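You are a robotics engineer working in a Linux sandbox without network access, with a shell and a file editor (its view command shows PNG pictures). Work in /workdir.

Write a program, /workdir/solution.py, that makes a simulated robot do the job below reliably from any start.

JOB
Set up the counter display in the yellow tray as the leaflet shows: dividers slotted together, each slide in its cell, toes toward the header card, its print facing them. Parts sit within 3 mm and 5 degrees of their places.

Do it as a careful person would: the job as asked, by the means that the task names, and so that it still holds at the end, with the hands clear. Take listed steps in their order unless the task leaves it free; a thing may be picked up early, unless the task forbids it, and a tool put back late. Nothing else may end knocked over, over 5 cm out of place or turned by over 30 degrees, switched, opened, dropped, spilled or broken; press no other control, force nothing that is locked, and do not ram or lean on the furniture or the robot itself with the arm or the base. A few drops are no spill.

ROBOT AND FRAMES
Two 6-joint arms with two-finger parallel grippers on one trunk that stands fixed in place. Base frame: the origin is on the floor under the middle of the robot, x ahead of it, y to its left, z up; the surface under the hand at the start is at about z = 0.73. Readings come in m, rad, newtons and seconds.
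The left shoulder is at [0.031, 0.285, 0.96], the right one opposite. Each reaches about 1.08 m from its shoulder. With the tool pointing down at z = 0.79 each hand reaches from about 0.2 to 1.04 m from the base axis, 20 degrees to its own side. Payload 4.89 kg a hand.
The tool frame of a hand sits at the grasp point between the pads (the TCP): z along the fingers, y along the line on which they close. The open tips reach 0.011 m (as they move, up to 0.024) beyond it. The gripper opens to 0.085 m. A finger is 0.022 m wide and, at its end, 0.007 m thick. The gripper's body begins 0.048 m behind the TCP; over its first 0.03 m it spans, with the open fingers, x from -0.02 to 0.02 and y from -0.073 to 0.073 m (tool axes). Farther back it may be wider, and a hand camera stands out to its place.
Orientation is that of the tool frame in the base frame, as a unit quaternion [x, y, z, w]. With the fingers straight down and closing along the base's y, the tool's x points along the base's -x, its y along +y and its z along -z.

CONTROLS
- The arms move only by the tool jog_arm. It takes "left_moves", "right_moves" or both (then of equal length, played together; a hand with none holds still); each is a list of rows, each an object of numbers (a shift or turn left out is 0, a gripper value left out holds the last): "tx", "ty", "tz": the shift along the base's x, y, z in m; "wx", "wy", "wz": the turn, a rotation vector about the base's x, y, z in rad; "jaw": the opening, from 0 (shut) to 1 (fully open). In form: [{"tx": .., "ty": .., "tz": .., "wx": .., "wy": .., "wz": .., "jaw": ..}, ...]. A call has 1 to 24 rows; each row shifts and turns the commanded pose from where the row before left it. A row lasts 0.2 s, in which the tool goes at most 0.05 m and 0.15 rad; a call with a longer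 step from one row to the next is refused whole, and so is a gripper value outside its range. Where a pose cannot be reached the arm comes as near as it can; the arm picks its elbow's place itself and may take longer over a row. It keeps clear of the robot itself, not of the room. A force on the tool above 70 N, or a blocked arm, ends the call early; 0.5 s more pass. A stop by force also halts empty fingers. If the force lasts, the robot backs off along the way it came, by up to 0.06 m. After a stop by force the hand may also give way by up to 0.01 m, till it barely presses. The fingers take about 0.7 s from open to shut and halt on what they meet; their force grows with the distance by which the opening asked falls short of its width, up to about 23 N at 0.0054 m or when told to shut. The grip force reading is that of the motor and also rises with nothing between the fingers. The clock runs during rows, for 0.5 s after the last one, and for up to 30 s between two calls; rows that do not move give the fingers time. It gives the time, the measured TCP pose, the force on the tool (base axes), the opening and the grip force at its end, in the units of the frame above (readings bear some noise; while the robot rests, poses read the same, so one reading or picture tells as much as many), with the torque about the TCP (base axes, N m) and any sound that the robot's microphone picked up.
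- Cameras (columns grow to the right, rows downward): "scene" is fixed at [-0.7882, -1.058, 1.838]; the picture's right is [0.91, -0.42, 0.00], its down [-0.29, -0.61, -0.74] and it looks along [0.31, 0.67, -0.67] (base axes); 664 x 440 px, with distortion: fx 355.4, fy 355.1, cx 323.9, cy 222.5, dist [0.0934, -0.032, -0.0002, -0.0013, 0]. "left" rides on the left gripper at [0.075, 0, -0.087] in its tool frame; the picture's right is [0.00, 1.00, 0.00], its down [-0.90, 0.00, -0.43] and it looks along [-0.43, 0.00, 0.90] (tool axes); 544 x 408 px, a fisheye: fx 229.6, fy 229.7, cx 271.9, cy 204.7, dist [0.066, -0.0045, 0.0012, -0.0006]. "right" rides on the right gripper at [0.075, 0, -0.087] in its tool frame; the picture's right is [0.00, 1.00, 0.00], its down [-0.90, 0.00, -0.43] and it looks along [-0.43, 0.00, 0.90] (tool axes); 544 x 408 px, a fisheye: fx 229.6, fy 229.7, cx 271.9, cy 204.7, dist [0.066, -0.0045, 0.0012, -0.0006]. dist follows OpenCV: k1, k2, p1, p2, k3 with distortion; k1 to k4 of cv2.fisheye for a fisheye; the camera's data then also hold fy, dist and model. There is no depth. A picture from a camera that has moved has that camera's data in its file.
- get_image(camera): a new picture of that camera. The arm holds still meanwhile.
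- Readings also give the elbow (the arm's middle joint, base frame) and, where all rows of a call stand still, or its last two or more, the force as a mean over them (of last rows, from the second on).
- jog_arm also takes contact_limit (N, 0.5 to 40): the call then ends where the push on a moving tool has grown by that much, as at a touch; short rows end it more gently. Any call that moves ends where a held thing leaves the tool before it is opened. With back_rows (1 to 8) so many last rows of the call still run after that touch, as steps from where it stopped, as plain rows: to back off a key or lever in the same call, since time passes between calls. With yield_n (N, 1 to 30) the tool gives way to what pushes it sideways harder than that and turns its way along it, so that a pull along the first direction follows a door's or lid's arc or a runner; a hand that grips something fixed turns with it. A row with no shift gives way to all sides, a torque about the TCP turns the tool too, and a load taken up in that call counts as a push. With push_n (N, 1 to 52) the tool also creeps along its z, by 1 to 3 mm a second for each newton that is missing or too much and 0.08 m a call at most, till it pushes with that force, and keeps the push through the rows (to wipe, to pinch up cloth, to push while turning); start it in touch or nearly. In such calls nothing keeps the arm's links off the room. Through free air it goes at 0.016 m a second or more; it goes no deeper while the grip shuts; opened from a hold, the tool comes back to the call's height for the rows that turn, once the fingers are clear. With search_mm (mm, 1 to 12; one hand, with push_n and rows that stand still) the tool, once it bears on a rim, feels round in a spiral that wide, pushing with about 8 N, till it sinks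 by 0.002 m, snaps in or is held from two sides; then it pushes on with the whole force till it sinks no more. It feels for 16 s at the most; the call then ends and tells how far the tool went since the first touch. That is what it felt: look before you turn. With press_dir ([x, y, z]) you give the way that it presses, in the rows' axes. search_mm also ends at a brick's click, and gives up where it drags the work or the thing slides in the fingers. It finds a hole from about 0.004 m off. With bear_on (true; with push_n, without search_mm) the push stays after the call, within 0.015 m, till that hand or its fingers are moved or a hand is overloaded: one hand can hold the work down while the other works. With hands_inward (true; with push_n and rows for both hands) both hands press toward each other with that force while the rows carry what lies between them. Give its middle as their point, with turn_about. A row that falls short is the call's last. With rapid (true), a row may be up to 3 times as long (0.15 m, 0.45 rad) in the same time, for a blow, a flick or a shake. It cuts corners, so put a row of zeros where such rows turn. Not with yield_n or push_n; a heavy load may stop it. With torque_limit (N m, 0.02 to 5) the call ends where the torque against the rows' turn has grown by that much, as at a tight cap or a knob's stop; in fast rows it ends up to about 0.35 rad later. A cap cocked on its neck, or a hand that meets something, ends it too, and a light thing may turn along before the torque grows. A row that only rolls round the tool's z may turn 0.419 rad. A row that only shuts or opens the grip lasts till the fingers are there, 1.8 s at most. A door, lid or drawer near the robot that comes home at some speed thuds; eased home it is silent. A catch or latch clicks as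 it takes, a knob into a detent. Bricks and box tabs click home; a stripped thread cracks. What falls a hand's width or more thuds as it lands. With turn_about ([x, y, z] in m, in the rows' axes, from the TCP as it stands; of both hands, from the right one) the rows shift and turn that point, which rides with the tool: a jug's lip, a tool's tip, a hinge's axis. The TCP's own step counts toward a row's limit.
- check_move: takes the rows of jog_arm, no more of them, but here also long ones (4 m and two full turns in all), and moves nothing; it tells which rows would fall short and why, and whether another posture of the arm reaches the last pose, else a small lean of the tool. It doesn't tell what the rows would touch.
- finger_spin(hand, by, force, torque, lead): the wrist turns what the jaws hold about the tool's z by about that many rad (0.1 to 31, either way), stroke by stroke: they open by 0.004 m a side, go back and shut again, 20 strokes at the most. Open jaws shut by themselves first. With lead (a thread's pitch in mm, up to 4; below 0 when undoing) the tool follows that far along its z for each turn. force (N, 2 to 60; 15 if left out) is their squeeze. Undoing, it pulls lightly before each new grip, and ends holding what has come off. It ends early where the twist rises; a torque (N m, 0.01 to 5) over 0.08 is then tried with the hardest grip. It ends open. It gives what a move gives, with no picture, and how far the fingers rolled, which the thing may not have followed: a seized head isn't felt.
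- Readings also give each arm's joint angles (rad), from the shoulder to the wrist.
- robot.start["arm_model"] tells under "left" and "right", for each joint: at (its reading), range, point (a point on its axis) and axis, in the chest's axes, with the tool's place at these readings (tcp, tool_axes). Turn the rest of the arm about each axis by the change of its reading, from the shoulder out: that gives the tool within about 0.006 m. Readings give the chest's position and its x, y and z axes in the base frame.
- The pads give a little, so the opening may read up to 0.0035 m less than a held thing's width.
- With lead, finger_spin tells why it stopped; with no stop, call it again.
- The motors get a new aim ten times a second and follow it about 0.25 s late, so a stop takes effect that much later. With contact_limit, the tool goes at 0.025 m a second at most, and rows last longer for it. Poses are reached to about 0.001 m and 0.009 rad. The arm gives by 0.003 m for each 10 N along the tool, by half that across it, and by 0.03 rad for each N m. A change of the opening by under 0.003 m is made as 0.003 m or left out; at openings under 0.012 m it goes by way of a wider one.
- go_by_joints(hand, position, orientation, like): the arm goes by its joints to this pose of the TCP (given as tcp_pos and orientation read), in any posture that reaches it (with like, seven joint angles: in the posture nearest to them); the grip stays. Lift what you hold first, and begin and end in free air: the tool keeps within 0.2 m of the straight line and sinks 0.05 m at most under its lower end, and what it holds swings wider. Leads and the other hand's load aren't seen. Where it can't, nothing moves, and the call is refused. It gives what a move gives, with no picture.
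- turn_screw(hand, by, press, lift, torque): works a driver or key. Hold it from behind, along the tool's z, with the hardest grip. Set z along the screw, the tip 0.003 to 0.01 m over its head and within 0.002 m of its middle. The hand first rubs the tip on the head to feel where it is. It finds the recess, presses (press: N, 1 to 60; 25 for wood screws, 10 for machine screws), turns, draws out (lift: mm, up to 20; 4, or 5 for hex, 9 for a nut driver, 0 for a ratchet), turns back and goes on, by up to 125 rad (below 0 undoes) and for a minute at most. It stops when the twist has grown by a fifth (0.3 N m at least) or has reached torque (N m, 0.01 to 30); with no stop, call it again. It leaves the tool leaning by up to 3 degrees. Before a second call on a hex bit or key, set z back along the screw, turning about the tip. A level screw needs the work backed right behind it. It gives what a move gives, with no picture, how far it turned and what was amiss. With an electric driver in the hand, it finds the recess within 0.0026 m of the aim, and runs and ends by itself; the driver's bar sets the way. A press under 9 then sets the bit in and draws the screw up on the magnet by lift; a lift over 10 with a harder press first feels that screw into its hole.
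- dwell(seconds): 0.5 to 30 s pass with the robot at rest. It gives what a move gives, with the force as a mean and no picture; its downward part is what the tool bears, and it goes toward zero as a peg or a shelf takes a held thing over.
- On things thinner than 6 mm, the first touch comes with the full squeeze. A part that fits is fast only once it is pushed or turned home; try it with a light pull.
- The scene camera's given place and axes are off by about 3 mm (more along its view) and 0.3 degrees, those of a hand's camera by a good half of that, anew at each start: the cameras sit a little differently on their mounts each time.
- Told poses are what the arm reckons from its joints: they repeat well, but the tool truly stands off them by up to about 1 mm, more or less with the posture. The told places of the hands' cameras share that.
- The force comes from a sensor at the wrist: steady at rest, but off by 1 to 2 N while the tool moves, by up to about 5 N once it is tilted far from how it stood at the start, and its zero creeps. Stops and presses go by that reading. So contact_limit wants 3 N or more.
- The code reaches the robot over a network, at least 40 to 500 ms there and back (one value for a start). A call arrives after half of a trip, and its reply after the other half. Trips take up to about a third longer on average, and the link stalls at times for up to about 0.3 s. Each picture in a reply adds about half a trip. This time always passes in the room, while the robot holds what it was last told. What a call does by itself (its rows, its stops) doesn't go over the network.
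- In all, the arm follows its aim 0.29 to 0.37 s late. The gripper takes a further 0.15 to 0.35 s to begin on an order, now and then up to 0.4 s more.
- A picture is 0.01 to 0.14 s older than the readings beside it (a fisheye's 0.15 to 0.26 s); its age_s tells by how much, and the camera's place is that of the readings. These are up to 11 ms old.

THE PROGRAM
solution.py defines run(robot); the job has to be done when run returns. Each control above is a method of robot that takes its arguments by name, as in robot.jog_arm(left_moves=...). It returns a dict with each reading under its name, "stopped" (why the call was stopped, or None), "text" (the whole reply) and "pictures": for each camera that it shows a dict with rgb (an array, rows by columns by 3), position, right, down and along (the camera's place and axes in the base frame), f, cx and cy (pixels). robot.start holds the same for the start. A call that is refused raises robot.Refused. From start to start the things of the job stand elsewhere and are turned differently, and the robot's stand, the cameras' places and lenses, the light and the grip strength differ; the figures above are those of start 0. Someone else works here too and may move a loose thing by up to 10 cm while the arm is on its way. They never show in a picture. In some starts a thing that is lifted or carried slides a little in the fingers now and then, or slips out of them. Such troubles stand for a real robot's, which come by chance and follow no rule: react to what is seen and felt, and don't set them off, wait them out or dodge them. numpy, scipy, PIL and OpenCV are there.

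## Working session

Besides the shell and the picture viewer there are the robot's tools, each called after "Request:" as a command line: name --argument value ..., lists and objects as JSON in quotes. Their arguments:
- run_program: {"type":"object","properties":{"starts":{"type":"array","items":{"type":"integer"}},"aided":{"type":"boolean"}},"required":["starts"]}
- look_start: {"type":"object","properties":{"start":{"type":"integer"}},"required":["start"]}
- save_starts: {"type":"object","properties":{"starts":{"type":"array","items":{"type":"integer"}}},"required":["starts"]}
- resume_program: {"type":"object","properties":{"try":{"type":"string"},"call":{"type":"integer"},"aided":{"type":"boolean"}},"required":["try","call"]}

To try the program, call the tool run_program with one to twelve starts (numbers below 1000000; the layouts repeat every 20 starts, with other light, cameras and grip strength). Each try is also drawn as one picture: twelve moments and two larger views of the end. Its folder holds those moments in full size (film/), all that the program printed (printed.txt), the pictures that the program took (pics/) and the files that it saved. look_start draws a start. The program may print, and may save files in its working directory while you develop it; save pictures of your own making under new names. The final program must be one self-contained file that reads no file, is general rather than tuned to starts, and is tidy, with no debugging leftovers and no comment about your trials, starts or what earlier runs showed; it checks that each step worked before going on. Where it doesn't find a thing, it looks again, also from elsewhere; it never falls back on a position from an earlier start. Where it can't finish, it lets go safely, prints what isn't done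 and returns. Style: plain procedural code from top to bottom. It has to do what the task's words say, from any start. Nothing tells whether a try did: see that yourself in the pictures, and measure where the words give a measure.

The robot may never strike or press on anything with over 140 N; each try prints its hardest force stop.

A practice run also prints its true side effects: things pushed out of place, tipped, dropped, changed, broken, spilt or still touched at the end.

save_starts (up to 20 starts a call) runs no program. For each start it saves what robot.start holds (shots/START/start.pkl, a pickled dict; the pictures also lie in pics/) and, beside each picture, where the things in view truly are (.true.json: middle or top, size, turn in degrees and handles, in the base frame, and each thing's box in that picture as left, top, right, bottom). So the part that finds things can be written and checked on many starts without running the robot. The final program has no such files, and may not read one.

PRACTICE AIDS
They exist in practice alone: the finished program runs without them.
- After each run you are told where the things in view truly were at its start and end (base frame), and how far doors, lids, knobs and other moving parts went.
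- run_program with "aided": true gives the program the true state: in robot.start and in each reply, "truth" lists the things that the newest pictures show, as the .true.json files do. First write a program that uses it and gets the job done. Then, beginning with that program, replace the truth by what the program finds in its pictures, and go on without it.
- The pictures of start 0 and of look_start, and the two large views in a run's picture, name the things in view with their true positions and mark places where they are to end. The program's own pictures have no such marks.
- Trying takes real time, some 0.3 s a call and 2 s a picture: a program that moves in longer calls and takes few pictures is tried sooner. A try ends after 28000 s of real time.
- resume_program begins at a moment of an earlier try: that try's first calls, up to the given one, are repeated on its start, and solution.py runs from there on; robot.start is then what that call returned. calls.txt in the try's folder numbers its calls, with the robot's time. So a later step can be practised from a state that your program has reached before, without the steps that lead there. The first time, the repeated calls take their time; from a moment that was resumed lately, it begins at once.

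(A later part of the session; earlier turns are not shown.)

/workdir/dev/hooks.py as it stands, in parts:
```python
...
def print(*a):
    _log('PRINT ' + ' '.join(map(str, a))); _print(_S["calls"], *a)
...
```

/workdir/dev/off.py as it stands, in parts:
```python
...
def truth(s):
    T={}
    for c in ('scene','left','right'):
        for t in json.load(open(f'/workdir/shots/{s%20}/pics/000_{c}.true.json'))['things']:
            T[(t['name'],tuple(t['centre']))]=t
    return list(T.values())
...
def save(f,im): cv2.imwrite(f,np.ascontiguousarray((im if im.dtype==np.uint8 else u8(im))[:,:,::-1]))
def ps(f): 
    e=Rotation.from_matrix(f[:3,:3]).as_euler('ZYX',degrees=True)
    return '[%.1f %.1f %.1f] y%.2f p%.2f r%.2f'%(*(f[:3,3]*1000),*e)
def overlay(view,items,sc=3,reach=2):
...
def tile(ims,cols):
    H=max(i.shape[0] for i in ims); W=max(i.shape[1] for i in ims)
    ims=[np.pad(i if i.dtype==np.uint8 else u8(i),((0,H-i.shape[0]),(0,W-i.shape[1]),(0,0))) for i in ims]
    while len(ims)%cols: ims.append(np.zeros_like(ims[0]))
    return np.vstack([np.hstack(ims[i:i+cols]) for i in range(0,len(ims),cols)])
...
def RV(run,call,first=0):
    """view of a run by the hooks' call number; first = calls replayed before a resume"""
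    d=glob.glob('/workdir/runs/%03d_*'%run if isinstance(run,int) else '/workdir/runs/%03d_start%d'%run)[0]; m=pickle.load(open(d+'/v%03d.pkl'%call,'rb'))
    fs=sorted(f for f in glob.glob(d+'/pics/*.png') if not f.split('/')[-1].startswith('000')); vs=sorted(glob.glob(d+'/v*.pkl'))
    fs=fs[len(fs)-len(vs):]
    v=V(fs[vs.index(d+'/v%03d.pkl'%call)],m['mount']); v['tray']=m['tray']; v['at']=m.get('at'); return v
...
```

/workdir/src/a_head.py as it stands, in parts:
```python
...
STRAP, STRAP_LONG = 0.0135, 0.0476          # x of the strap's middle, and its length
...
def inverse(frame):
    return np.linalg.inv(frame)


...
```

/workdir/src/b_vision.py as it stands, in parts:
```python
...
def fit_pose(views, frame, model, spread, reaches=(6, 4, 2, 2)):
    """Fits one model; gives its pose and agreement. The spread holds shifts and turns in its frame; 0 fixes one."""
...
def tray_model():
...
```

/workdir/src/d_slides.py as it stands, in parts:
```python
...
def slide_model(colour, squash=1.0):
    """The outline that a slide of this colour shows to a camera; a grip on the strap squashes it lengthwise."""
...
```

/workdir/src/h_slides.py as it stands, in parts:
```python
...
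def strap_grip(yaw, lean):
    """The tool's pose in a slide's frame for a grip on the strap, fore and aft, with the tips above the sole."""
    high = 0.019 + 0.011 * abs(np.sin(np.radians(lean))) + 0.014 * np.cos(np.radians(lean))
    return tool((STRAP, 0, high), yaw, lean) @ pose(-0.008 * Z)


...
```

```bash
cd /workdir && sed -n 278,470p runs/012_start13/log.txt | cut -c1-230
```

```text
192  401 === 10 set_slide ('pink',)
193  407 travel<find_slide: r [855.0 -498.4 935.7] h-90.1 F[0.7, 0.4, 0.0] w85.3 g0.1 
194  407 find_slide<set_slide: LOOK right 
194  407 find_slide<set_slide: pink 
196  416 travel<find_slide: r [840.1 -78.4 936.0] h90.0 F[0.0, -1.1, 0.3] w85.3 g0.1 
197  416 find_slide<set_slide: LOOK right 
197  416 find_slide<set_slide: pink [687.9 -103.3 730.0] y5.8 p0.0 r0.0
198  418 travel<look_down_on: r [684.5 -72.6 809.6] h95.5 F[0.4, -0.9, 1.0] w85.3 g0.0 
199  418 look_down_on<read_slide: LOOK right 
199  418 read_slide<set_slide: fit [688.1 -102.9 730.0] y6.2 p0.0 r0.0 sh0.84 intray [63.2 194.6 0.0] y-173.6 p0.0 r0.0
199  418 read_slide<set_slide: WORD L0.29 R0.80
200  420 take_slide<set_slide: r [701.0 -97.6 805.5] h96.5 F[0.2, -0.8, 0.5] w66.2 g0.0 
201  423 feel<take_slide: r [701.6 -98.0 773.3] h96.0 F[0.8, -1.2, 0.8] w65.9 g0.0 
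202  426 set_jaws<take_slide: r [701.5 -98.1 774.2] h95.9 F[0.1, -0.9, 3.7] w36.7 g6.3 
203  431 travel<set_slide: r [676.9 105.4 839.2] h-37.0 F[0.5, -0.2, -0.2] w33.5 g0.2 STOP stopped in row 24 (right hand): the held thing left the tool; the commanded pose is now the measured one
203  431 MOVE FAILED right [676.9 105.4 839.2] h-37.0 wanted [667.5 188.8 839.6] h-90.1 slack 0.130 time: 430.9 left_tcp_pos: [0.4499, 0.4493, 1.0001] left_orientation: [0.003, 1.0, 0.0, -0.002] left_contact_force: [-1.6, -0.3, 0.
203  431 PRINT Trying again: the right hand did not get to its place (stopped in row 24 (right hand): the held thing left the tool; the commanded pose is now the measured one).
204  436 travel<park: r [449.4 -449.5 1000.3] h-0.0 F[0.7, 0.2, 0.3] w33.5 g0.0 
205  441 travel<find_tray: l [674.1 50.3 1042.7] h0.2 F[-2.6, 0.0, -0.2] w85.3 g0.2 
206  441 find_tray<start_afresh: LOOK left pink sl[0.676, 0.104, 0.798] y152 t14
206  441 find_tray<start_afresh: found [749.9 89.3 730.0] y179.8 p0.0 r0.0
207  445 travel<park: l [450.0 449.5 999.6] h-0.3 F[-1.9, -0.3, -0.1] w85.3 g0.0 
208  451 travel<find_stray: r [678.5 116.9 907.4] h-100.0 F[0.5, -0.7, 0.8] w85.0 g0.1 
209  451 find_stray<fetch_stray: LOOK right 
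210  456 travel<find_stray: r [665.6 105.5 907.0] h-0.0 F[0.1, -0.7, 1.1] w85.0 g0.1 
211  456 find_stray<fetch_stray: LOOK right 
212  462 travel<find_stray: r [678.3 94.1 907.5] h99.9 F[0.4, -0.3, 0.5] w85.0 g0.0 
213  462 find_stray<fetch_stray: LOOK right 
213  462 find_stray<fetch_stray: STRAY [681.5 104.2 775.8] y-114.9 p8.1 r13.0
215  470 travel<fetch_stray: r [666.2 90.0 855.5] h-24.7 F[0.5, -0.5, 0.9] w65.9 g0.1 
216  472 take_slide<fetch_stray: r [666.4 90.0 847.0] h-24.8 F[0.8, 0.0, 1.2] w65.9 g0.0 
217  474 feel<take_slide: r [665.6 90.5 814.7] h-25.1 F[0.3, -0.5, 1.0] w65.9 g0.0 
218  476 set_jaws<take_slide: r [665.4 90.2 815.5] h-25.1 F[0.2, -0.1, 2.0] w36.7 g6.8 
219  481 travel<put_slide_down: r [674.6 -105.9 812.3] h-83.7 F[0.2, 0.0, 0.4] w36.4 g5.7 
220  484 feel<put_slide_down: r [674.5 -105.7 773.2] h-83.7 F[0.5, 0.4, 0.8] w36.4 g6.1 STOP stopped in row 12 (right hand): the force on the tool changed by as much as was asked; the commanded pose now 
221  486 set_jaws<let_go_of_slide: r [674.5 -105.8 773.2] h-83.7 F[0.4, 0.0, 0.5] w61.9 g0.1 
222  487 let_go_of_slide<put_slide_down: r [674.5 -105.7 808.6] h-83.7 F[0.7, 0.6, 0.2] w61.9 g0.1 
223  490 travel<find_stray: r [676.7 -94.8 907.0] h-100.0 F[0.6, -1.0, 0.4] w85.0 g0.1 
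224  490 find_stray<fetch_stray: LOOK right pink sl[0.688, -0.103, 0.752] y96 t0
225  495 travel<find_stray: r [663.7 -105.9 907.1] h0.1 F[0.1, -0.4, 1.1] w85.0 g0.1 
226  495 find_stray<fetch_stray: LOOK right 
227  500 travel<find_stray: r [676.2 -117.5 907.3] h100.0 F[0.9, -0.6, 0.3] w85.0 g0.0 
228  500 find_stray<fetch_stray: LOOK right 
228  500 find_stray<fetch_stray: STRAY [687.9 -102.7 728.6] y-173.1 p1.1 r-0.1
230  510 travel<find_slide: r [853.2 -501.2 937.3] h-90.1 F[-0.1, 0.5, 0.1] w85.0 g0.0 
231  510 find_slide<set_slide: LOOK right 
231  510 find_slide<set_slide: pink 
233  519 travel<find_slide: r [843.9 -78.1 937.4] h89.7 F[0.7, -0.8, 0.0] w85.0 g0.0 
234  519 find_slide<set_slide: LOOK right 
234  519 find_slide<set_slide: pink [688.0 -103.0 730.0] y-173.2 p0.0 r0.0
236  526 travel<look_down_on: r [693.3 -133.2 808.5] h-83.2 F[0.5, 0.4, 0.4] w85.0 g0.1 
237  526 look_down_on<read_slide: LOOK right pink sl[0.661, -0.09, 0.752] y99 t0
237  526 read_slide<set_slide: fit [684.8 -104.2 730.0] y-172.9 p0.0 r0.0 sh0.02 intray [66.4 195.9 0.0] y7.2 p0.0 r0.0
237  526 PRINT Trying again: the pink slide is not where it was.
238  531 travel<park: r [448.7 -450.2 1000.4] h0.2 F[0.3, 0.5, 0.3] w85.0 g0.0 
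239  535 travel<find_tray: l [674.9 50.4 1043.2] h0.1 F[-2.7, 0.1, -0.6] w85.3 g0.0 
240  535 find_tray<start_afresh: LOOK left 
240  535 find_tray<start_afresh: found [750.1 89.3 730.0] y179.8 p0.0 r0.0
241  539 travel<park: l [450.5 450.0 999.8] h-0.0 F[-2.0, -0.6, -0.7] w85.3 g0.0 
242  544 travel<find_slide: r [853.9 -501.4 936.2] h-90.2 F[0.0, -0.1, 0.3] w85.0 g0.0 
243  544 find_slide<set_slide: LOOK right 
243  544 find_slide<set_slide: pink 
245  552 travel<find_slide: r [842.1 -78.1 936.9] h89.8 F[0.2, -0.8, 0.1] w85.0 g0.0 
246  552 find_slide<set_slide: LOOK right 
246  552 find_slide<set_slide: pink [661.6 -89.6 730.0] y-170.1 p0.0 r0.0
248  560 travel<look_down_on: r [667.4 -121.8 807.8] h-80.1 F[0.5, 0.0, 0.2] w85.0 g0.0 
249  560 look_down_on<read_slide: LOOK right 
249  560 read_slide<set_slide: fit [661.7 -89.3 730.0] y-170.7 p0.0 r0.0 sh0.97 intray [89.6 181.0 0.0] y9.5 p0.0 r0.0
249  560 read_slide<set_slide: WORD L0.33 R0.77
250  562 take_slide<set_slide: r [649.3 -94.8 805.6] h-80.6 F[0.7, 0.2, 0.4] w65.9 g0.1 
251  565 feel<take_slide: r [649.3 -94.8 773.5] h-80.6 F[0.2, 0.2, 0.5] w65.9 g0.1 
252  567 set_jaws<take_slide: r [649.2 -95.1 774.3] h-80.7 F[0.9, -0.1, 3.5] w36.4 g6.4 
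253  571 travel<set_slide: r [666.0 187.5 838.6] h-90.1 F[0.3, -0.2, 0.1] w36.4 g5.3 
254  571 see_slide<set_slide: LOOK right pink sl[0.68, 0.191, 0.817] y89 t1
254  571 see_tray<see_slide: tray [751.9 91.5 730.0] y179.9 p0.0 r0.0 sh1.00
254  571 see_slide<set_slide: fit [679.9 193.0 796.2] y179.3 p0.5 r0.8 sh0.72 intray [72.3 -101.4 66.2] y-0.6 p0.5 r0.8
255  573 set_slide: r [668.1 186.2 818.6] h-89.6 F[0.2, 0.2, 0.4] w36.4 g5.5 
256  576 feel<lay_slide: r [668.0 186.2 780.0] h-89.6 F[0.6, -0.4, 0.3] w36.4 g5.9 
257  576 see_slide<lay_slide: LOOK right pink sl[0.681, 0.191, 0.758] y90 t1
257  576 see_tray<see_slide: tray [751.6 91.6 730.0] y179.8 p0.0 r0.0 sh0.88
257  576 see_slide<lay_slide: fit [681.6 192.1 738.5] y179.7 p0.1 r0.5 sh0.74 intray [70.4 -100.3 8.5] y-0.1 p0.1 r0.5
258  578 feel<lay_slide: r [667.6 186.5 778.4] h-89.6 F[0.3, 0.6, 1.4] w36.4 g5.8 STOP stopped in row 4 (right hand): the force on the tool changed by as much as was asked; the commanded pose now l
259  580 set_jaws<let_go_of_slide: r [667.6 186.5 778.5] h-89.6 F[-0.2, 0.2, 0.8] w61.9 g0.1 
260  581 let_go_of_slide<lay_slide: r [667.6 186.6 814.1] h-89.6 F[0.6, -0.3, 0.1] w61.9 g0.0 
261  583 travel<look_down_on: r [680.6 161.1 812.8] h-90.4 F[0.1, 0.2, 0.7] w85.0 g0.1 
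262  583 look_down_on<settle_slide: LOOK right 
262  583 see_tray<settle_slide: tray [751.9 91.5 730.0] y179.9 p0.0 r0.0 sh1.00
262  583 settle_slide<set_slide: fit [682.0 191.4 734.0] y-179.0 p0.0 r0.0 sh0.94 intray [70.1 -99.7 4.0] y1.1 p0.0 r0.0
262  583 === 11 set_slide ('orange',)
264  590 travel<find_slide: r [855.7 -499.7 936.0] h-89.9 F[0.0, 0.4, 0.6] w85.0 g0.2 
265  590 find_slide<set_slide: LOOK right 
265  590 find_slide<set_slide: orange [708.1 -380.5 730.0] y30.2 p0.0 r0.0
267  599 travel<look_down_on: r [692.0 -352.0 810.0] h120.2 F[0.8, -1.2, 1.3] w85.0 g0.1 
268  599 look_down_on<read_slide: LOOK right 
268  599 read_slide<set_slide: fit [706.0 -380.5 730.0] y31.1 p0.0 r0.0 sh0.89 intray [44.7 472.1 0.0] y-148.8 p0.0 r0.0
268  599 read_slide<set_slide: WORD L0.88 R0.50
269  600 take_slide<set_slide: r [715.8 -371.0 806.0] h121.1 F[0.6, -1.0, 1.1] w65.9 g0.1 
270  603 feel<take_slide: r [715.6 -371.1 773.2] h121.2 F[0.6, -0.7, 1.3] w65.9 g0.1 
271  606 set_jaws<take_slide: r [715.9 -370.7 774.0] h121.1 F[0.3, -0.5, 2.2] w37.1 g6.7 
273  615 travel<set_slide: r [811.9 -12.2 838.9] h-90.0 F[0.1, -0.4, 0.1] w36.4 g6.1 
274  615 see_slide<set_slide: LOOK right orange [0.825, -0.009, 0.817] y90 t1
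274  615 see_tray<see_slide: tray [751.5 91.0 730.0] y179.8 p0.0 r0.0 sh0.92
274  615 see_slide<set_slide: fit [825.3 -7.3 794.5] y179.0 p0.2 r0.2 sh0.78 intray [-74.1 98.1 64.5] y-0.8 p0.2 r0.2
275  616 set_slide: r [812.8 -15.8 820.2] h-89.3 F[0.7, 0.4, 0.5] w36.4 g5.5 
276  620 feel<lay_slide: r [812.8 -14.3 781.3] h-89.4 F[0.4, -0.1, 0.6] w36.4 g5.4 
277  620 see_slide<lay_slide: LOOK right orange [0.826, -0.011, 0.76] y90 t1
277  620 see_tray<see_slide: tray [751.8 91.1 730.0] y179.9 p0.0 r0.0 sh0.94
277  620 see_slide<lay_slide: fit [826.1 -10.5 737.3] y179.8 p0.2 r0.8 sh0.80 intray [-74.5 101.4 7.3] y-0.1 p0.2 r0.8
278  621 feel<lay_slide: r [813.0 -13.5 779.3] h-89.4 F[0.5, -0.2, 0.5] w36.4 g5.1 
279  623 set_jaws<let_go_of_slide: r [813.1 -13.5 779.3] h-88.8 F[0.5, -0.2, 0.8] w61.9 g0.1 
280  624 let_go_of_slide<lay_slide: r [813.6 -13.4 813.9] h-88.9 F[0.5, -0.2, 0.1] w61.9 g0.0 
281  626 travel<look_down_on: r [826.5 -40.7 813.5] h-90.3 F[0.4, 0.2, 0.5] w85.0 g0.1 
282  626 look_down_on<settle_slide: LOOK right orange [0.826, -0.009, 0.756] y91 t0
282  626 see_tray<settle_slide: tray [751.6 91.4 730.0] y179.9 p0.0 r0.0 sh0.97
282  626 settle_slide<set_slide: fit [827.2 -9.1 734.0] y-178.7 p0.0 r0.0 sh0.79 intray [-75.8 100.3 4.0] y1.4 p0.0 r0.0
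282  626 === 12 set_slide ('orange',)
283  631 travel<find_slide: r [854.8 -499.0 936.8] h-90.0 F[0.4, -0.1, 0.2] w85.0 g0.0 
284  631 find_slide<set_slide: LOOK right 
284  631 find_slide<set_slide: orange 
286  640 travel<find_slide: r [840.1 -78.9 936.7] h89.9 F[0.3, -1.2, 0.7] w85.0 g0.0 
287  640 find_slide<set_slide: LOOK right 
287  640 find_slide<set_slide: orange [862.4 -114.8 730.0] y-2.9 p0.0 r0.0 | [826.2 -7.1 730.0] y-178.4 p0.0 r0.0
288  642 travel<look_down_on: r [850.1 -89.6 809.6] h87.4 F[0.3, -1.0, 1.1] w85.0 g0.1 
289  642 look_down_on<read_slide: LOOK right 
289  642 read_slide<set_slide: fit [861.0 -114.9 730.0] y-3.4 p0.0 r0.0 sh0.88 intray [-109.7 206.1 0.0] y176.7 p0.0 r0.0
289  642 read_slide<set_slide: WORD L0.22 R0.80
290  644 take_slide<set_slide: r [875.1 -113.9 805.4] h86.4 F[0.1, -0.6, -0.1] w65.9 g0.2 
291  647 feel<take_slide: r [874.0 -113.6 772.1] h86.4 F[0.2, -0.6, 0.8] w65.9 g0.0 
292  650 set_jaws<take_slide: r [873.7 -113.5 773.7] h86.4 F[-0.2, -1.0, 3.6] w36.7 g6.5 
294  658 travel<set_slide: r [813.4 55.6 837.5] h-90.1 F[0.6, 0.0, -0.1] w36.4 g5.9 
295  658 see_slide<set_slide: LOOK right orange [0.827, 0.057, 0.817] y90 t1
295  658 see_tray<see_slide: tray [751.7 91.2 730.0] y179.8 p0.0 r0.0 sh0.97
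295  658 see_slide<set_slide: fit [827.2 58.9 795.0] y179.4 p0.5 r0.5 sh0.48 intray [-75.7 32.0 65.0] y-0.4 p0.5 r0.5
295  658 see_slide<set_slide: fit [829.6 59.0 794.7] y178.8 p-1.1 r-1.5 sh0.71 intray [-78.1 32.0 64.7] y-1.0 p-1.1 r-1.5
296  659 set_slide: r [809.5 55.1 818.4] h-89.2 F[0.3, 0.0, 0.4] w36.4 g5.6 
297  662 feel<lay_slide: r [809.5 55.2 779.3] h-89.2 F[0.3, -0.3, 0.2] w36.4 g5.7 
298  662 see_slide<lay_slide: LOOK right orange [0.824, 0.057, 0.759] y90 t3
298  662 see_tray<see_slide: tray [752.0 90.3 730.0] y179.9 p0.0 r0.0 sh0.44
298  662 see_slide<lay_slide: fit [826.5 56.2 736.8] y179.8 p0.0 r0.5 sh0.40 intray [-74.5 34.0 6.8] y-0.1 p0.0 r0.5
298  662 see_slide<lay_slide: fit [826.5 55.8 736.8] y179.4 p-0.5 r3.6 sh0.40 intray [-74.5 34.4 6.8] y-0.4 p-0.5 r3.6
298  662 PRINT Trying again: the orange slide was not seen in the fingers.
300  670 travel<put_slide_down: r [878.6 -112.7 812.3] h87.8 F[0.6, -0.6, 0.5] w36.4 g5.7 
301  673 feel<put_slide_down: r [877.1 -113.5 775.1] h87.7 F[0.6, -0.6, 1.0] w36.4 g6.2 STOP stopped in row 12 (right hand): the force on the tool changed by as much as was asked; the commanded pose now 
302  675 set_jaws<let_go_of_slide: r [877.1 -113.6 775.1] h87.7 F[0.3, -1.0, 1.4] w61.9 g0.0 
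303  676 let_go_of_slide<put_slide_down: r [877.2 -113.7 809.8] h87.7 F[0.2, -0.5, 0.4] w61.9 g0.1 
304  682 travel<park: r [449.8 -449.3 999.8] h-0.1 F[0.5, 0.1, 0.6] w61.9 g0.1 
305  686 travel<find_tray: l [675.1 50.3 1042.9] h0.1 F[-2.5, -0.3, -0.6] w85.3 g0.1 
306  686 find_tray<start_afresh: LOOK left orange [0.863, -0.115, 0.752] y-92 t0
306  686 find_tray<start_afresh: found [750.0 89.3 730.0] y179.8 p0.0 r0.0
307  690 travel<park: l [449.3 449.9 999.8] h0.0 F[-1.9, 0.6, -0.2] w85.3 g0.1 
308  696 travel<find_stray: r [865.9 -107.4 906.8] h-100.0 F[0.3, -0.7, 0.9] w85.0 g0.1 
309  696 find_stray<fetch_stray: LOOK right 
310  701 travel<find_stray: r [865.6 -114.1 907.6] h0.2 F[0.4, -0.2, 1.1] w85.0 g0.0 
311  701 find_stray<fetch_stray: LOOK right 
312  706 travel<find_stray: r [879.1 -123.4 907.4] h100.1 F[0.1, 0.3, 0.4] w85.0 g0.0 
313  706 find_stray<fetch_stray: LOOK right 
313  706 find_stray<fetch_stray: STRAY [863.4 -114.3 729.3] y-1.4 p1.7 r1.3
315  716 travel<find_slide: r [853.4 -501.0 936.4] h-90.0 F[0.3, 0.7, 0.2] w85.0 g0.1 
316  716 find_slide<set_slide: LOOK right 
316  716 find_slide<set_slide: orange 
318  724 travel<find_slide: r [844.1 -78.1 936.4] h89.5 F[0.0, -0.7, 0.6] w85.0 g0.0 
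319  724 find_slide<set_slide: LOOK right 
319  724 find_slide<set_slide: orange [863.9 -114.8 730.0] y-1.6 p0.0 r0.0 | [826.3 -7.3 730.0] y-178.3 p0.0 r0.0
320  727 travel<look_down_on: r [851.0 -89.8 809.5] h88.2 F[0.3, -0.9, 0.9] w85.0 g0.0 
321  727 look_down_on<read_slide: LOOK right 
321  727 read_slide<set_slide: fit [862.9 -114.5 730.0] y-1.8 p0.0 r0.0 sh0.83 intray [-111.4 204.5 0.0] y178.4 p0.0 r0.0
321  727 read_slide<set_slide: WORD L0.26 R0.82
322  729 take_slide<set_slide: r [877.0 -113.1 805.0] h88.2 F[0.3, 0.0, 0.5] w65.9 g0.1 
323  732 feel<take_slide: r [876.2 -113.3 772.0] h88.2 F[0.2, -0.2, 0.8] w65.9 g0.0 
324  734 set_jaws<take_slide: r [876.6 -113.0 773.5] h88.3 F[-0.3, -0.4, 4.1] w36.7 g6.8 
326  741 travel<set_slide: r [811.4 54.2 838.0] h-90.0 F[0.6, -0.2, -0.2] w36.4 g4.9 
327  741 see_slide<set_slide: LOOK right 
327  741 see_tray<see_slide: tray [751.5 91.2 730.0] y179.8 p0.0 r0.0 sh1.00
327  741 see_slide<set_slide: fit [825.4 57.5 795.6] y179.4 p0.7 r0.8 sh0.51 intray [-74.1 33.4 65.6] y-0.3 p0.7 r0.8
327  741 see_slide<set_slide: fit [826.2 58.1 797.2] y179.2 p2.6 r-1.6 sh0.59 intray [-74.8 32.8 67.2] y-0.6 p2.6 r-1.6
328  743 set_slide: r [812.8 54.2 817.7] h-89.4 F[0.7, 0.5, 0.9] w36.4 g5.7 
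329  746 feel<lay_slide: r [813.9 54.1 778.0] h-89.9 F[0.3, 0.3, 0.5] w36.4 g5.2 
330  746 see_slide<lay_slide: LOOK right orange [0.827, 0.055, 0.757] y90 t2
330  746 see_tray<see_slide: tray [751.8 90.6 730.0] y179.8 p0.0 r0.0 sh0.48
330  746 see_slide<lay_slide: fit [827.0 56.3 736.9] y179.4 p0.2 r0.2 sh0.52 intray [-75.2 34.0 6.9] y-0.4 p0.2 r0.2
330  746 see_slide<lay_slide: fit [827.5 55.0 735.9] y-179.5 p0.3 r1.1 sh0.56 intray [-75.8 35.3 5.9] y0.7 p0.3 r1.1
331  748 feel<lay_slide: r [814.3 55.1 778.2] h-89.9 F[0.3, 0.7, 0.7] w36.4 g5.5 STOP stopped in row 4 (right hand): the force on the tool changed by as much as was asked; the commanded pose now l
332  750 feel<lay_slide: r [812.3 56.0 778.1] h-90.9 F[0.4, 0.0, 1.3] w36.7 g5.5 STOP stopped in row 4 (right hand): the force on the tool changed by as much as was asked; the commanded pose now l
333  751 feel<lay_slide: r [813.5 55.9 777.9] h-90.9 F[-0.6, 0.5, 2.9] w36.7 g5.7 
334  753 set_jaws<let_go_of_slide: r [813.6 55.9 776.9] h-90.9 F[0.5, 0.4, 0.3] w61.9 g0.1 
335  754 let_go_of_slide<lay_slide: r [813.5 55.8 812.1] h-90.9 F[0.3, -0.1, 0.7] w61.9 g0.1 
336  757 travel<look_down_on: r [826.9 25.5 813.7] h-90.3 F[0.7, 0.4, 0.8] w85.3 g0.0 
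337  757 look_down_on<settle_slide: LOOK right 
337  757 see_tray<settle_slide: tray [751.9 91.2 730.0] y179.8 p0.0 r0.0 sh0.99
337  757 settle_slide<set_slide: fit [826.6 57.1 734.0] y180.0 p0.0 r0.0 sh0.94 intray [-74.8 33.8 4.0] y0.2 p0.0 r0.0
337  757 === 13 set_slide ('green',)
338  762 travel<find_slide: r [854.3 -499.1 936.9] h-89.8 F[0.4, 0.5, 0.9] w85.3 g0.2 
339  762 find_slide<set_slide: LOOK right 
```

View /workdir/runs/012_start13/film.png

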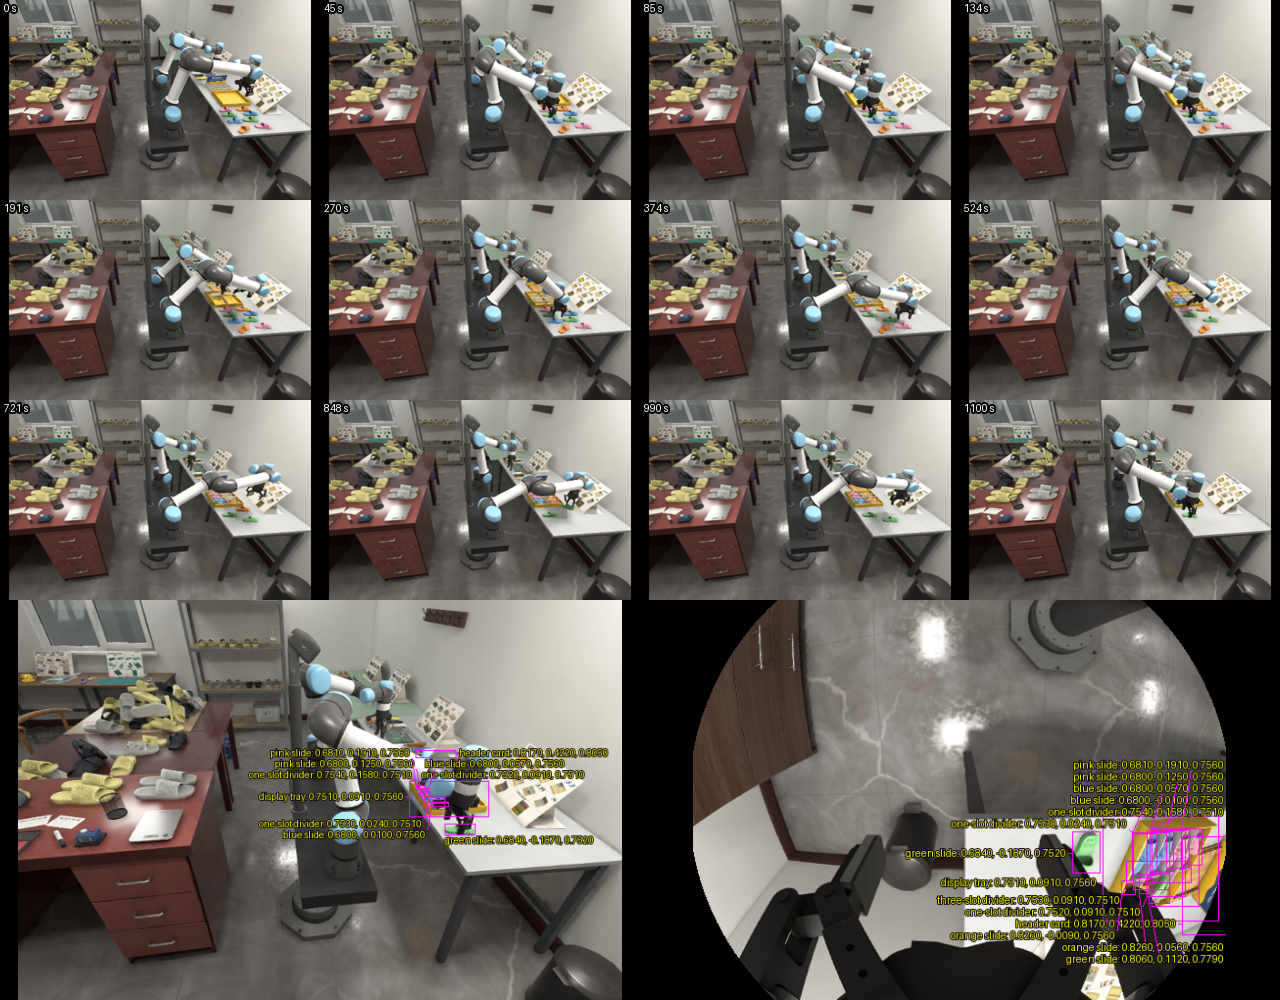

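```bash
cd /workdir && cat > /tmp/a.py <<'E'
exec(open('/workdir/dev/off.py').read())
ims=[]
for c in (295,298,330,277):
    v=RV((12,13),c)
    grip=strap_grip(90,-25)
    sl=v['at']['right']@inverse(grip)
    m=slide_model('orange',(0.0364+0.003)/STRAP_LONG)
    s,sh=fit_pose([v],sl,m,[0.0001,0.003,0.0005,1,0.3,0.5],(8,5,3,2))
    print(ps(s),sh)
    im=overlay(v,[(s,m),(v['tray'],tray_model())],2)
    ims.append(im[100:700,150:950])
save('/tmp/o.png',tile(ims,2))
E
python3 /tmp/a.py
```

```text
[827.3 56.1 792.9] y179.50 p0.46 r13.92 0.5681818181818182
[824.2 51.9 735.6] y-179.09 p1.44 r14.70 0.36
[826.0 50.1 733.6] y-179.98 p-1.76 r15.11 0.4
[826.2 -10.5 738.7] y-179.61 p-0.01 r1.06 0.8
```

View /tmp/o.png

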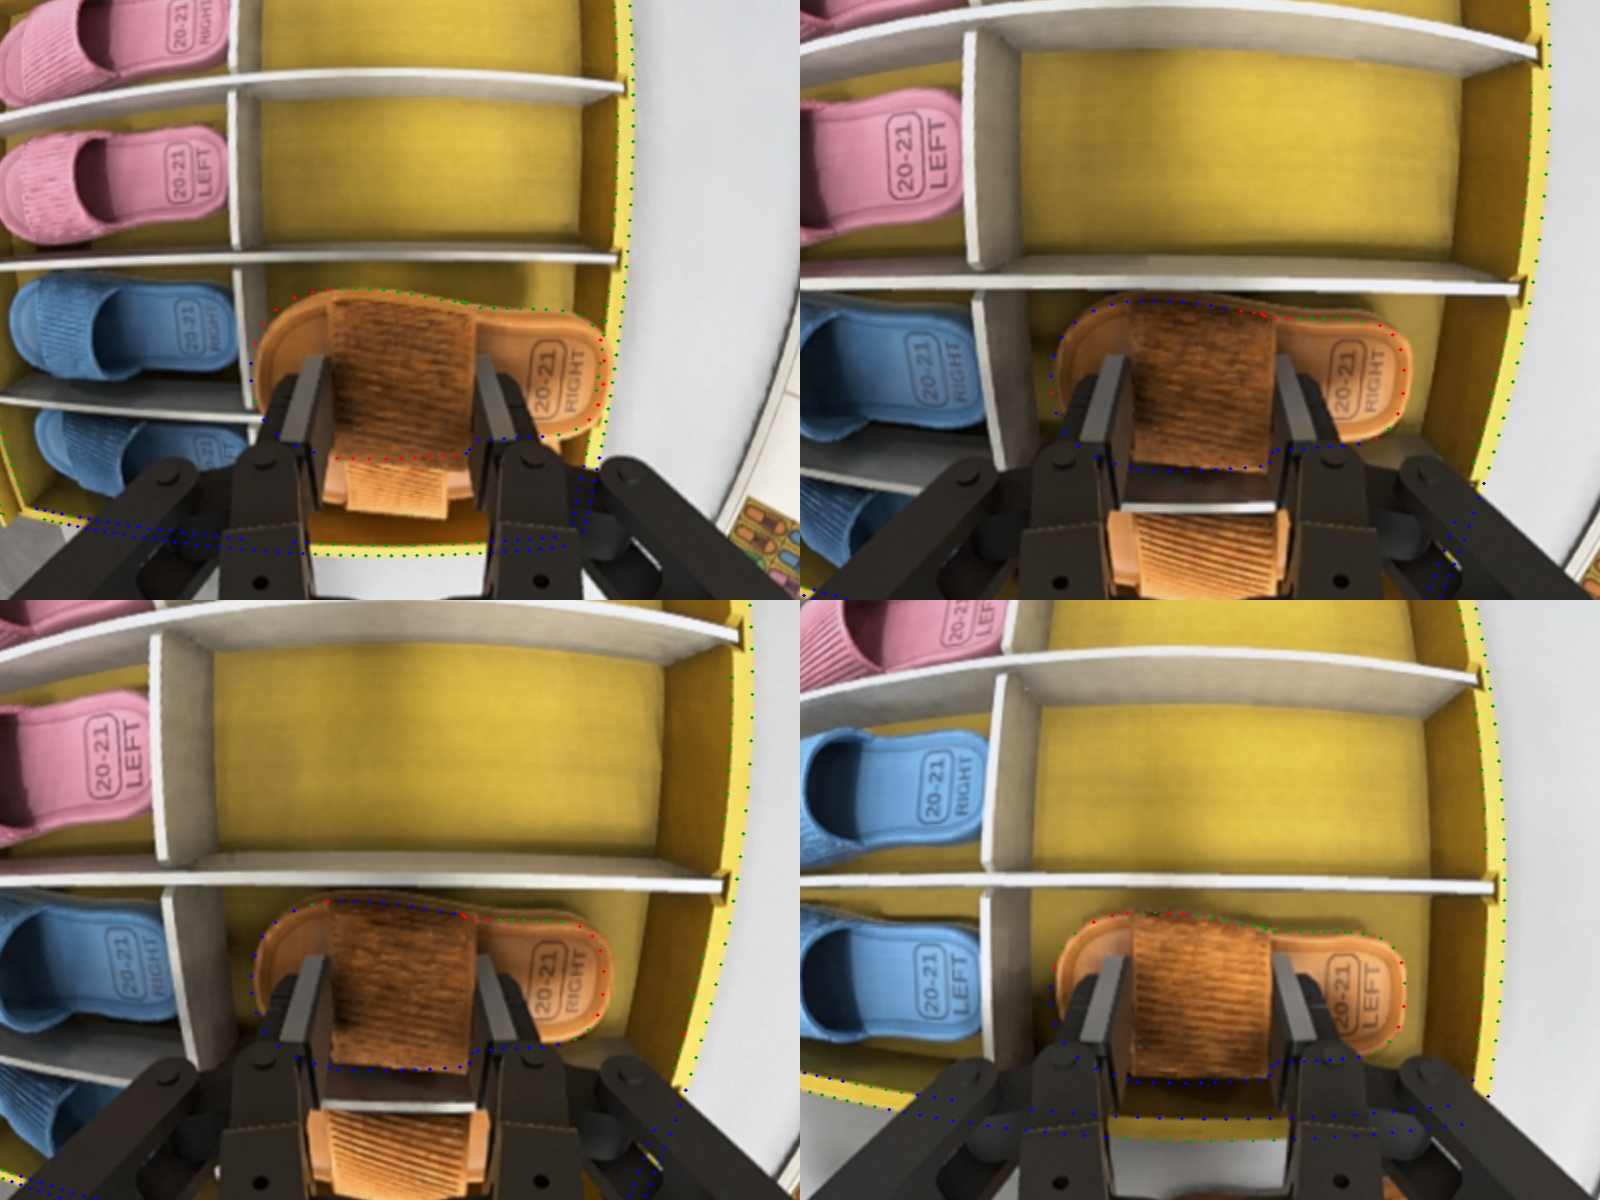

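```bash
cd /workdir && sed -n 391,415p runs/012_start17/log.txt | cut -c1-200; sed -n 540,620p runs/012_start2/log.txt | cut -c1-200; python3 -c "
exec(open('/workdir/dev/off.py').read())
for t in truth(17): print(t)
"
```

```text
273  593 === 15 check_slides ()
274  596 travel<check_slides: r [765.5 -83.9 889.8] h-88.9 F[-0.3, 0.8, -2.4] w84.8 g0.2 
275  596 check_slides: LOOK right 
275  596 see_tray<check_slides: tray [763.4 6.4 730.0] y1.1 p0.0 r0.0 sh0.98
275  596 check_slides: fit [834.0 41.6 734.0] y-0.3 p0.0 r0.0 sh0.96 intray [71.3 33.9 4.0] y-1.4 p0.0 r0.0
275  596 check_slides: fit [833.9 108.0 734.0] y-1.4 p0.0 r0.0 sh0.59 intray [72.4 100.3 4.0] y-2.5 p0.0 r0.0
275  596 check_slides: fit [834.8 -26.1 734.0] y-0.0 p0.0 r0.0 sh0.98 intray [70.8 -33.9 4.0] y-1.1 p0.0 r0.0
275  596 check_slides: fit [836.5 -93.4 734.0] y1.5 p0.0 r0.0 sh0.96 intray [71.2 -101.2 4.0] y0.4 p0.0 r0.0
275  596 check_slides: fit [686.2 104.6 734.0] y-1.8 p0.0 r0.0 sh0.64 intray [-75.3 99.6 4.0] y-2.8 p0.0 r0.0
275  596 check_slides: fit [687.3 38.7 734.0] y-0.1 p0.0 r0.0 sh0.88 intray [-75.5 33.7 4.0] y-1.2 p0.0 r0.0
275  596 check_slides: fit [688.0 -28.6 734.0] y0.1 p0.0 r0.0 sh1.00 intray [-76.1 -33.6 4.0] y-0.9 p0.0 r0.0
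275  596 check_slides: fit [690.3 -96.9 734.0] y-0.7 p0.0 r0.0 sh0.85 intray [-75.0 -102.0 4.0] y-1.8 p0.0 r0.0
275  596 === 16 set_header ()
276  601 travel<park: r [450.3 -450.4 999.3] h0.1 F[0.5, 0.4, -1.0] w84.8 g0.2 
277  607 travel<find_stand: l [787.7 273.6 966.4] h91.1 F[-0.7, -0.5, 0.2] w85.2 g0.1 
278  607 find_stand<set_header: LOOK left 
278  607 find_stand<set_header: found [770.8 314.8 730.0] y162.7 p0.0 r0.0
278  607 PRINT Trying again: the header card is out of reach.
279  613 travel<park: l [449.9 449.4 999.4] h0.2 F[0.6, -0.6, 0.5] w85.2 g0.1 
280  617 travel<find_tray: l [675.9 49.9 1042.7] h-0.2 F[-0.2, 0.1, 0.1] w85.2 g0.1 
281  617 find_tray<start_afresh: LOOK left 
281  617 find_tray<start_afresh: found [762.3 5.0 730.0] y1.1 p0.0 r0.0
282  622 travel<park: l [449.9 449.7 1000.3] h0.2 F[0.2, -0.8, 0.6] w85.2 g0.0 
283  627 travel<find_stand: l [787.6 271.5 965.9] h90.8 F[-0.4, -0.3, 0.3] w85.2 g0.0 
284  627 find_stand<set_header: LOOK left 
396  976 === 15 check_slides ()
397  979 travel<check_slides: r [751.7 -101.5 889.5] h-92.0 F[0.7, -1.8, -0.3] w84.6 g0.0 
398  979 check_slides: LOOK right 
398  979 see_tray<check_slides: tray [754.6 -9.6 730.0] y-2.0 p0.0 r0.0 sh1.00
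398  979 check_slides: fit [827.4 21.3 734.0] y-3.7 p0.0 r0.0 sh0.86 intray [71.7 33.5 4.0] y-1.7 p0.0 r0.0
398  979 check_slides: fit [829.6 88.3 734.0] y-4.2 p0.0 r0.0 sh0.59 intray [71.5 100.5 4.0] y-2.2 p0.0 r0.0
398  979 check_slides: fit [825.5 -46.7 734.0] y-2.2 p0.0 r0.0 sh0.98 intray [72.2 -34.6 4.0] y-0.2 p0.0 r0.0
398  979 check_slides: fit [822.6 -113.0 734.0] y-2.5 p0.0 r0.0 sh0.95 intray [71.6 -100.9 4.0] y-0.5 p0.0 r0.0
398  979 check_slides: fit [683.3 92.2 734.0] y-4.2 p0.0 r0.0 sh0.61 intray [-74.8 99.3 4.0] y-2.2 p0.0 r0.0
398  979 check_slides: fit [680.7 25.5 734.0] y-2.6 p0.0 r0.0 sh0.81 intray [-75.0 32.6 4.0] y-0.7 p0.0 r0.0
398  979 check_slides: fit [676.8 -107.8 734.0] y-3.6 p0.0 r0.0 sh0.80 intray [-74.3 -100.8 4.0] y-1.6 p0.0 r0.0
398  979 check_slides: fit [679.3 -40.5 734.0] y-2.9 p0.0 r0.0 sh0.98 intray [-74.1 -33.4 4.0] y-0.9 p0.0 r0.0
398  979 === 16 set_header ()
399  985 travel<park: r [449.7 -449.7 999.7] h-0.1 F[1.1, 0.1, -1.3] w84.6 g0.1 
400  989 travel<find_stand: l [793.4 256.1 966.2] h87.9 F[0.1, 0.1, 0.0] w85.0 g0.1 
401  989 find_stand<set_header: LOOK left 
401  989 find_stand<set_header: found [794.0 311.4 730.0] y-153.5 p0.0 r0.0
401  989 PRINT Trying again: the header card is out of reach.
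402  994 travel<park: l [450.8 450.1 999.5] h0.3 F[0.6, -0.3, -0.1] w85.0 g0.0 
403  999 travel<find_tray: l [675.0 50.7 1043.0] h-0.1 F[0.7, 0.0, 0.1] w85.0 g0.1 
404  999 find_tray<start_afresh: LOOK left 
404  999 find_tray<start_afresh: found [754.0 -12.0 730.0] y-2.2 p0.0 r0.0
405 1004 travel<park: l [449.6 450.6 1000.2] h-0.1 F[0.7, -1.4, 0.1] w85.0 g0.0 
406 1008 travel<find_stand: l [794.4 253.4 966.5] h87.7 F[0.6, 0.0, 0.4] w85.0 g0.2 
407 1008 find_stand<set_header: LOOK left 
407 1008 find_stand<set_header: found [798.5 302.2 730.0] y26.6 p0.0 r0.0
408 1014 travel<take_card: l [728.2 352.5 919.9] h26.6 F[0.2, -0.5, -1.0] w35.1 g0.0 
409 1014 take_card<set_header: LOOK left 
409 1014 see_stand<take_card: fit [796.9 302.4 730.0] y26.5 p0.0 r0.0 sh0.91
410 1016 take_card<set_header: l [727.4 352.4 909.8] h26.6 F[0.1, -0.1, -0.9] w35.1 g0.1 
411 1016 take_card<set_header: LOOK left 
411 1016 see_stand<take_card: fit [796.6 302.1 730.0] y26.6 p0.0 r0.0 sh0.90
412 1018 take_card<set_header: l [727.4 352.3 900.0] h26.6 F[-0.1, 0.0, -1.4] w35.1 g0.0 
413 1021 feel<take_card: l [726.1 351.9 869.8] h26.6 F[0.6, -0.1, -1.2] w35.1 g0.1 
414 1023 set_jaws<take_card: l [726.1 352.0 869.8] h26.6 F[0.5, 0.0, -1.2] w2.7 g27.9 
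415 1026 take_card<set_header: l [726.3 351.7 929.9] h26.6 F[-0.1, -0.5, -1.5] w2.7 g27.9 
417 1035 insert_card<set_header: l [896.8 21.6 929.6] h-92.4 F[0.9, -0.2, 0.7] w2.7 g27.2 
418 1035 insert_card<set_header: LOOK left header [0.895, -0.019, 0.865] y-92 t0
418 1035 see_tray<insert_card: tray [754.6 -9.1 730.0] y-2.1 p0.0 r0.0 sh0.85
419 1040 travel<watch_from: r [734.8 -9.3 928.9] h-2.0 F[-1.4, 1.0, 0.1] w84.6 g0.1 
420 1040 see_card<insert_card: LOOK right 
420 1040 see_card<insert_card: tray [755.5 -9.6 730.0] y-2.2 p0.0 r0.0 sh1.00
420 1040 see_card<insert_card: fit [895.6 -18.8 798.9] y-92.3 p0.0 r-0.2 sh0.92 intray [140.4 -3.9 68.9] y-90.1 p0.0 r-0.2
421 1042 insert_card<set_header: l [897.9 25.7 923.0] h-92.4 F[0.5, 0.3, 0.8] w2.7 g27.6 
422 1044 lower_header<insert_card: l [897.9 25.6 906.5] h-92.1 F[0.4, 0.4, 0.8] w2.7 g27.6 
423 1046 lower_header<insert_card: l [906.9 26.2 906.3] h-92.0 F[-1.3, 0.3, 1.3] w3.1 g27.4 
424 1050 feel<lower_header: l [906.9 25.7 891.0] h-92.0 F[-0.4, 0.2, 1.2] w3.1 g27.7 
425 1052 feel<lower_header: l [905.4 25.6 867.5] h-92.0 F[0.4, 0.7, 0.5] w2.7 g27.7 
426 1054 set_jaws<insert_card: l [905.4 25.6 867.5] h-92.0 F[0.7, 0.4, 0.6] w30.0 g0.0 
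427 1056 insert_card<set_header: l [904.6 26.0 917.3] h-92.0 F[0.6, 0.4, 0.6] w30.0 g0.0 
428 1056 insert_card<set_header: LOOK right header [0.902, -0.014, 0.801] y-92 t2 blue sl[0.83, 0.088, 0.756] y-92 t0 pink sl[0.826, -0.047, 0.756] y-92 t0
428 1056 insert_card<set_header: tray [757.9 -9.5 730.0] y-2.3 p0.0 r0.0 sh0.31
428 1056 seated<insert_card: fit [906.4 -14.0 734.2] y-92.3 p0.4 r2.5 sh0.72 intray [148.5 1.5 4.2] y-90.0 p0.4 r2.5
428 1056 insert_card<set_header: SEATED True
429 1062 travel<park: r [450.9 -450.1 1000.0] h-0.2 F[0.7, 0.1, -0.1] w84.6 g0.1 
429 1062 === 17 put_tray_back ()
430 1066 travel<shove_tray: l [575.2 -2.5 891.2] h-2.2 F[-0.4, -0.6, -1.0] w84.6 g0.0 
431 1066 shove_tray<put_tray_back: LOOK left 
431 1066 see_tray<shove_tray: tray [755.6 -11.8 730.0] y-2.3 p0.0 r0.0 sh0.55
432 1069 shove_tray<put_tray_back: l [575.4 -4.9 796.7] h-2.5 F[-0.4, -0.3, -0.1] w84.6 g0.1 
433 1072 feel<shove_tray: l [575.4 -4.6 760.5] h-2.5 F[-0.3, -0.3, -1.1] w84.6 g0.1 
434 1076 feel<shove_tray: l [612.8 -5.8 760.4] h-2.5 F[-2.1, -0.2, -0.9] w85.0 g0.1 
435 1079 shove_tray<put_tray_back: l [605.0 -5.3 799.9] h-2.0 F[-0.1, -0.6, -0.6] w84.6 g0.0 
436 1082 travel<shove_tray: l [783.4 1.2 952.0] h-2.5 F[0.5, 0.0, 0.9] w84.6 g0.0 
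437 1082 shove_tray<put_tray_back: LOOK left display[0.781, -0.011, 0.756] y-92 t0 three-s[0.778, -0.011, 0.751] y-92 t0 one-slo[0.781, 0.056, 0.751] y-2 t0 one-slo[0.778, -0.011, 0.751] y-2 t0 one-sl
437 1082 see_tray<shove_tray: tray [781.9 -12.9 730.0] y-2.7 p0.0 r0.0 sh0.67
437 1082 === 18 check_display ()
438 1085 travel<check_display: l [749.0 27.0 952.8] h-2.4 F[0.2, 0.8, 0.9] w84.6 g0.1 
439 1085 check_display: LOOK left 
439 1085 see_tray<check_display: tray [781.8 -13.2 730.0] y-2.6 p0.0 r0.0 sh0.84
439 1085 check_display: fit [854.8 16.6 734.0] y-3.7 p0.0 r0.0 sh0.92 intray [71.6 33.2 4.0] y-1.1 p0.0 r0.0
439 1085 check_display: fit [857.5 84.8 734.0] y-3.1 p0.0 r0.0 sh0.93 intray [71.2 101.4 4.0] y-0.5 p0.0 r0.0
439 1085 check_display: fit [852.3 -51.7 734.0] y-2.4 p0.0 r0.0 sh0.93 intray [72.2 -35.2 4.0] y0.3 p0.0 r0.0
439 1085 check_display: fit [848.4 -118.2 734.0] y-3.2 p0.0 r0.0 sh0.57 intray [71.4 -101.8 4.0] y-0.5 p0.0 r0.0
439 1085 check_display: fit [710.6 89.6 734.0] y-3.6 p0.0 r0.0 sh0.94 intray [-75.8 99.4 4.0] y-1.0 p0.0 r0.0
439 1085 check_display: fit [708.1 22.4 734.0] y-2.2 p0.0 r0.0 sh0.95 intray [-75.2 32.1 4.0] y0.4 p0.0 r0.0
439 1085 check_display: fit [702.3 -109.1 734.0] y-2.3 p0.0 r0.0 sh0.64 intray [-75.0 -99.5 4.0] y0.3 p0.0 r0.0
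439 1085 check_display: fit [705.9 -43.3 734.0] y-2.9 p0.0 r0.0 sh0.97 intray [-74.4 -33.5 4.0] y-0.2 p0.0 r0.0
440 1090 travel<park: l [449.8 449.7 999.8] h-0.3 F[0.5, -0.4, 0.2] w84.6 g0.1 
440 1090 PRINT END real 1753 s, sim 1090 s, calls 440, looks 118
{'name': 'display tray', 'centre': [0.84, 0.006, 0.756], 'size': [0.279, 0.307, 0.052], 'yaw': -89.0, 'tilt': 0, 'foot_top_z': [0.73, 0.782], 'box': [369, 172, 491, 297]}
{'name': 'three-slot divider', 'centre': [0.77, 0.31, 0.755], 'size': [0.272, 0.003, 0.034], 'yaw': -18.0, 'tilt': 0, 'foot_top_z': [0.738, 0.772], 'box': [486, 162, 538, 255]}
{'name': 'one-slot divider', 'centre': [0.781, 0.346, 0.755], 'size': [0.296, 0.003, 0.034], 'yaw': -18.0, 'tilt': 0, 'foot_top_z': [0.738, 0.772], 'box': [487, 162, 544, 260]}
{'name': 'one-slot divider', 'centre': [0.758, 0.274, 0.755], 'size': [0.296, 0.003, 0.034], 'yaw': -18.0, 'tilt': 0, 'foot_top_z': [0.738, 0.772], 'box': [478, 151, 535, 256]}
{'name': 'one-slot divider', 'centre': [0.747, 0.238, 0.755], 'size': [0.296, 0.003, 0.034], 'yaw': -18.0, 'tilt': 0, 'foot_top_z': [0.738, 0.772], 'box': [467, 144, 530, 254]}
{'name': 'header card', 'centre': [0.792, 0.38, 0.805], 'size': [0.27, 0.003, 0.135], 'yaw': -18.0, 'tilt': 3, 'foot_top_z': [0.738, 0.873], 'box': [494, 174, 552, 284]}
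{'name': 'blue slide', 'centre': [0.92, -0.295, 0.752], 'size': [0.053, 0.134, 0.044], 'yaw': -92.0, 'tilt': 0, 'foot_top_z': [0.73, 0.774], 'box': [292, 243, 317, 288]}
{'name': 'blue slide', 'centre': [0.717, -0.379, 0.752], 'size': [0.053, 0.134, 0.044], 'yaw': -93.0, 'tilt': 0, 'foot_top_z': [0.73, 0.774], 'box': [255, 152, 282, 218]}
{'name': 'pink slide', 'centre': [0.966, -0.482, 0.752], 'size': [0.053, 0.134, 0.044], 'yaw': -91.0, 'tilt': 0, 'foot_top_z': [0.73, 0.774], 'box': [218, 257, 241, 300]}
{'name': 'pink slide', 'centre': [0.701, -0.203, 0.752], 'size': [0.053, 0.134, 0.044], 'yaw': -92.0, 'tilt': 0, 'foot_top_z': [0.73, 0.774], 'box': [340, 146, 374, 212]}
{'name': 'orange slide', 'centre': [0.72, -0.464, 0.752], 'size': [0.053, 0.134, 0.044], 'yaw': -91.0, 'tilt': 0, 'foot_top_z': [0.73, 0.774], 'box': [214, 154, 241, 219]}
{'name': 'orange slide', 'centre': [0.934, -0.217, 0.752], 'size': [0.053, 0.134, 0.044], 'yaw': -88.0, 'tilt': 0, 'foot_top_z': [0.73, 0.774], 'box': [323, 247, 347, 292]}
{'name': 'green slide', 'centre': [0.7, -0.296, 0.752], 'size': [0.053, 0.134, 0.044], 'yaw': -95.0, 'tilt': 0, 'foot_top_z': [0.73, 0.774], 'box': [295, 143, 328, 211]}
{'name': 'green slide', 'centre': [0.892, -0.375, 0.752], 'size': [0.053, 0.134, 0.044], 'yaw': -91.0, 'tilt': 0, 'foot_top_z': [0.73, 0.774], 'box': [260, 232, 283, 281]}
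{'name': 'card stand', 'centre': [0.77, 0.31, 0.741], 'size': [0.192, 0.22, 0.022], 'yaw': -108.0, 'tilt': 0, 'foot_top_z': [0.73, 0.752], 'box': [472, 158, 523, 241]}
```

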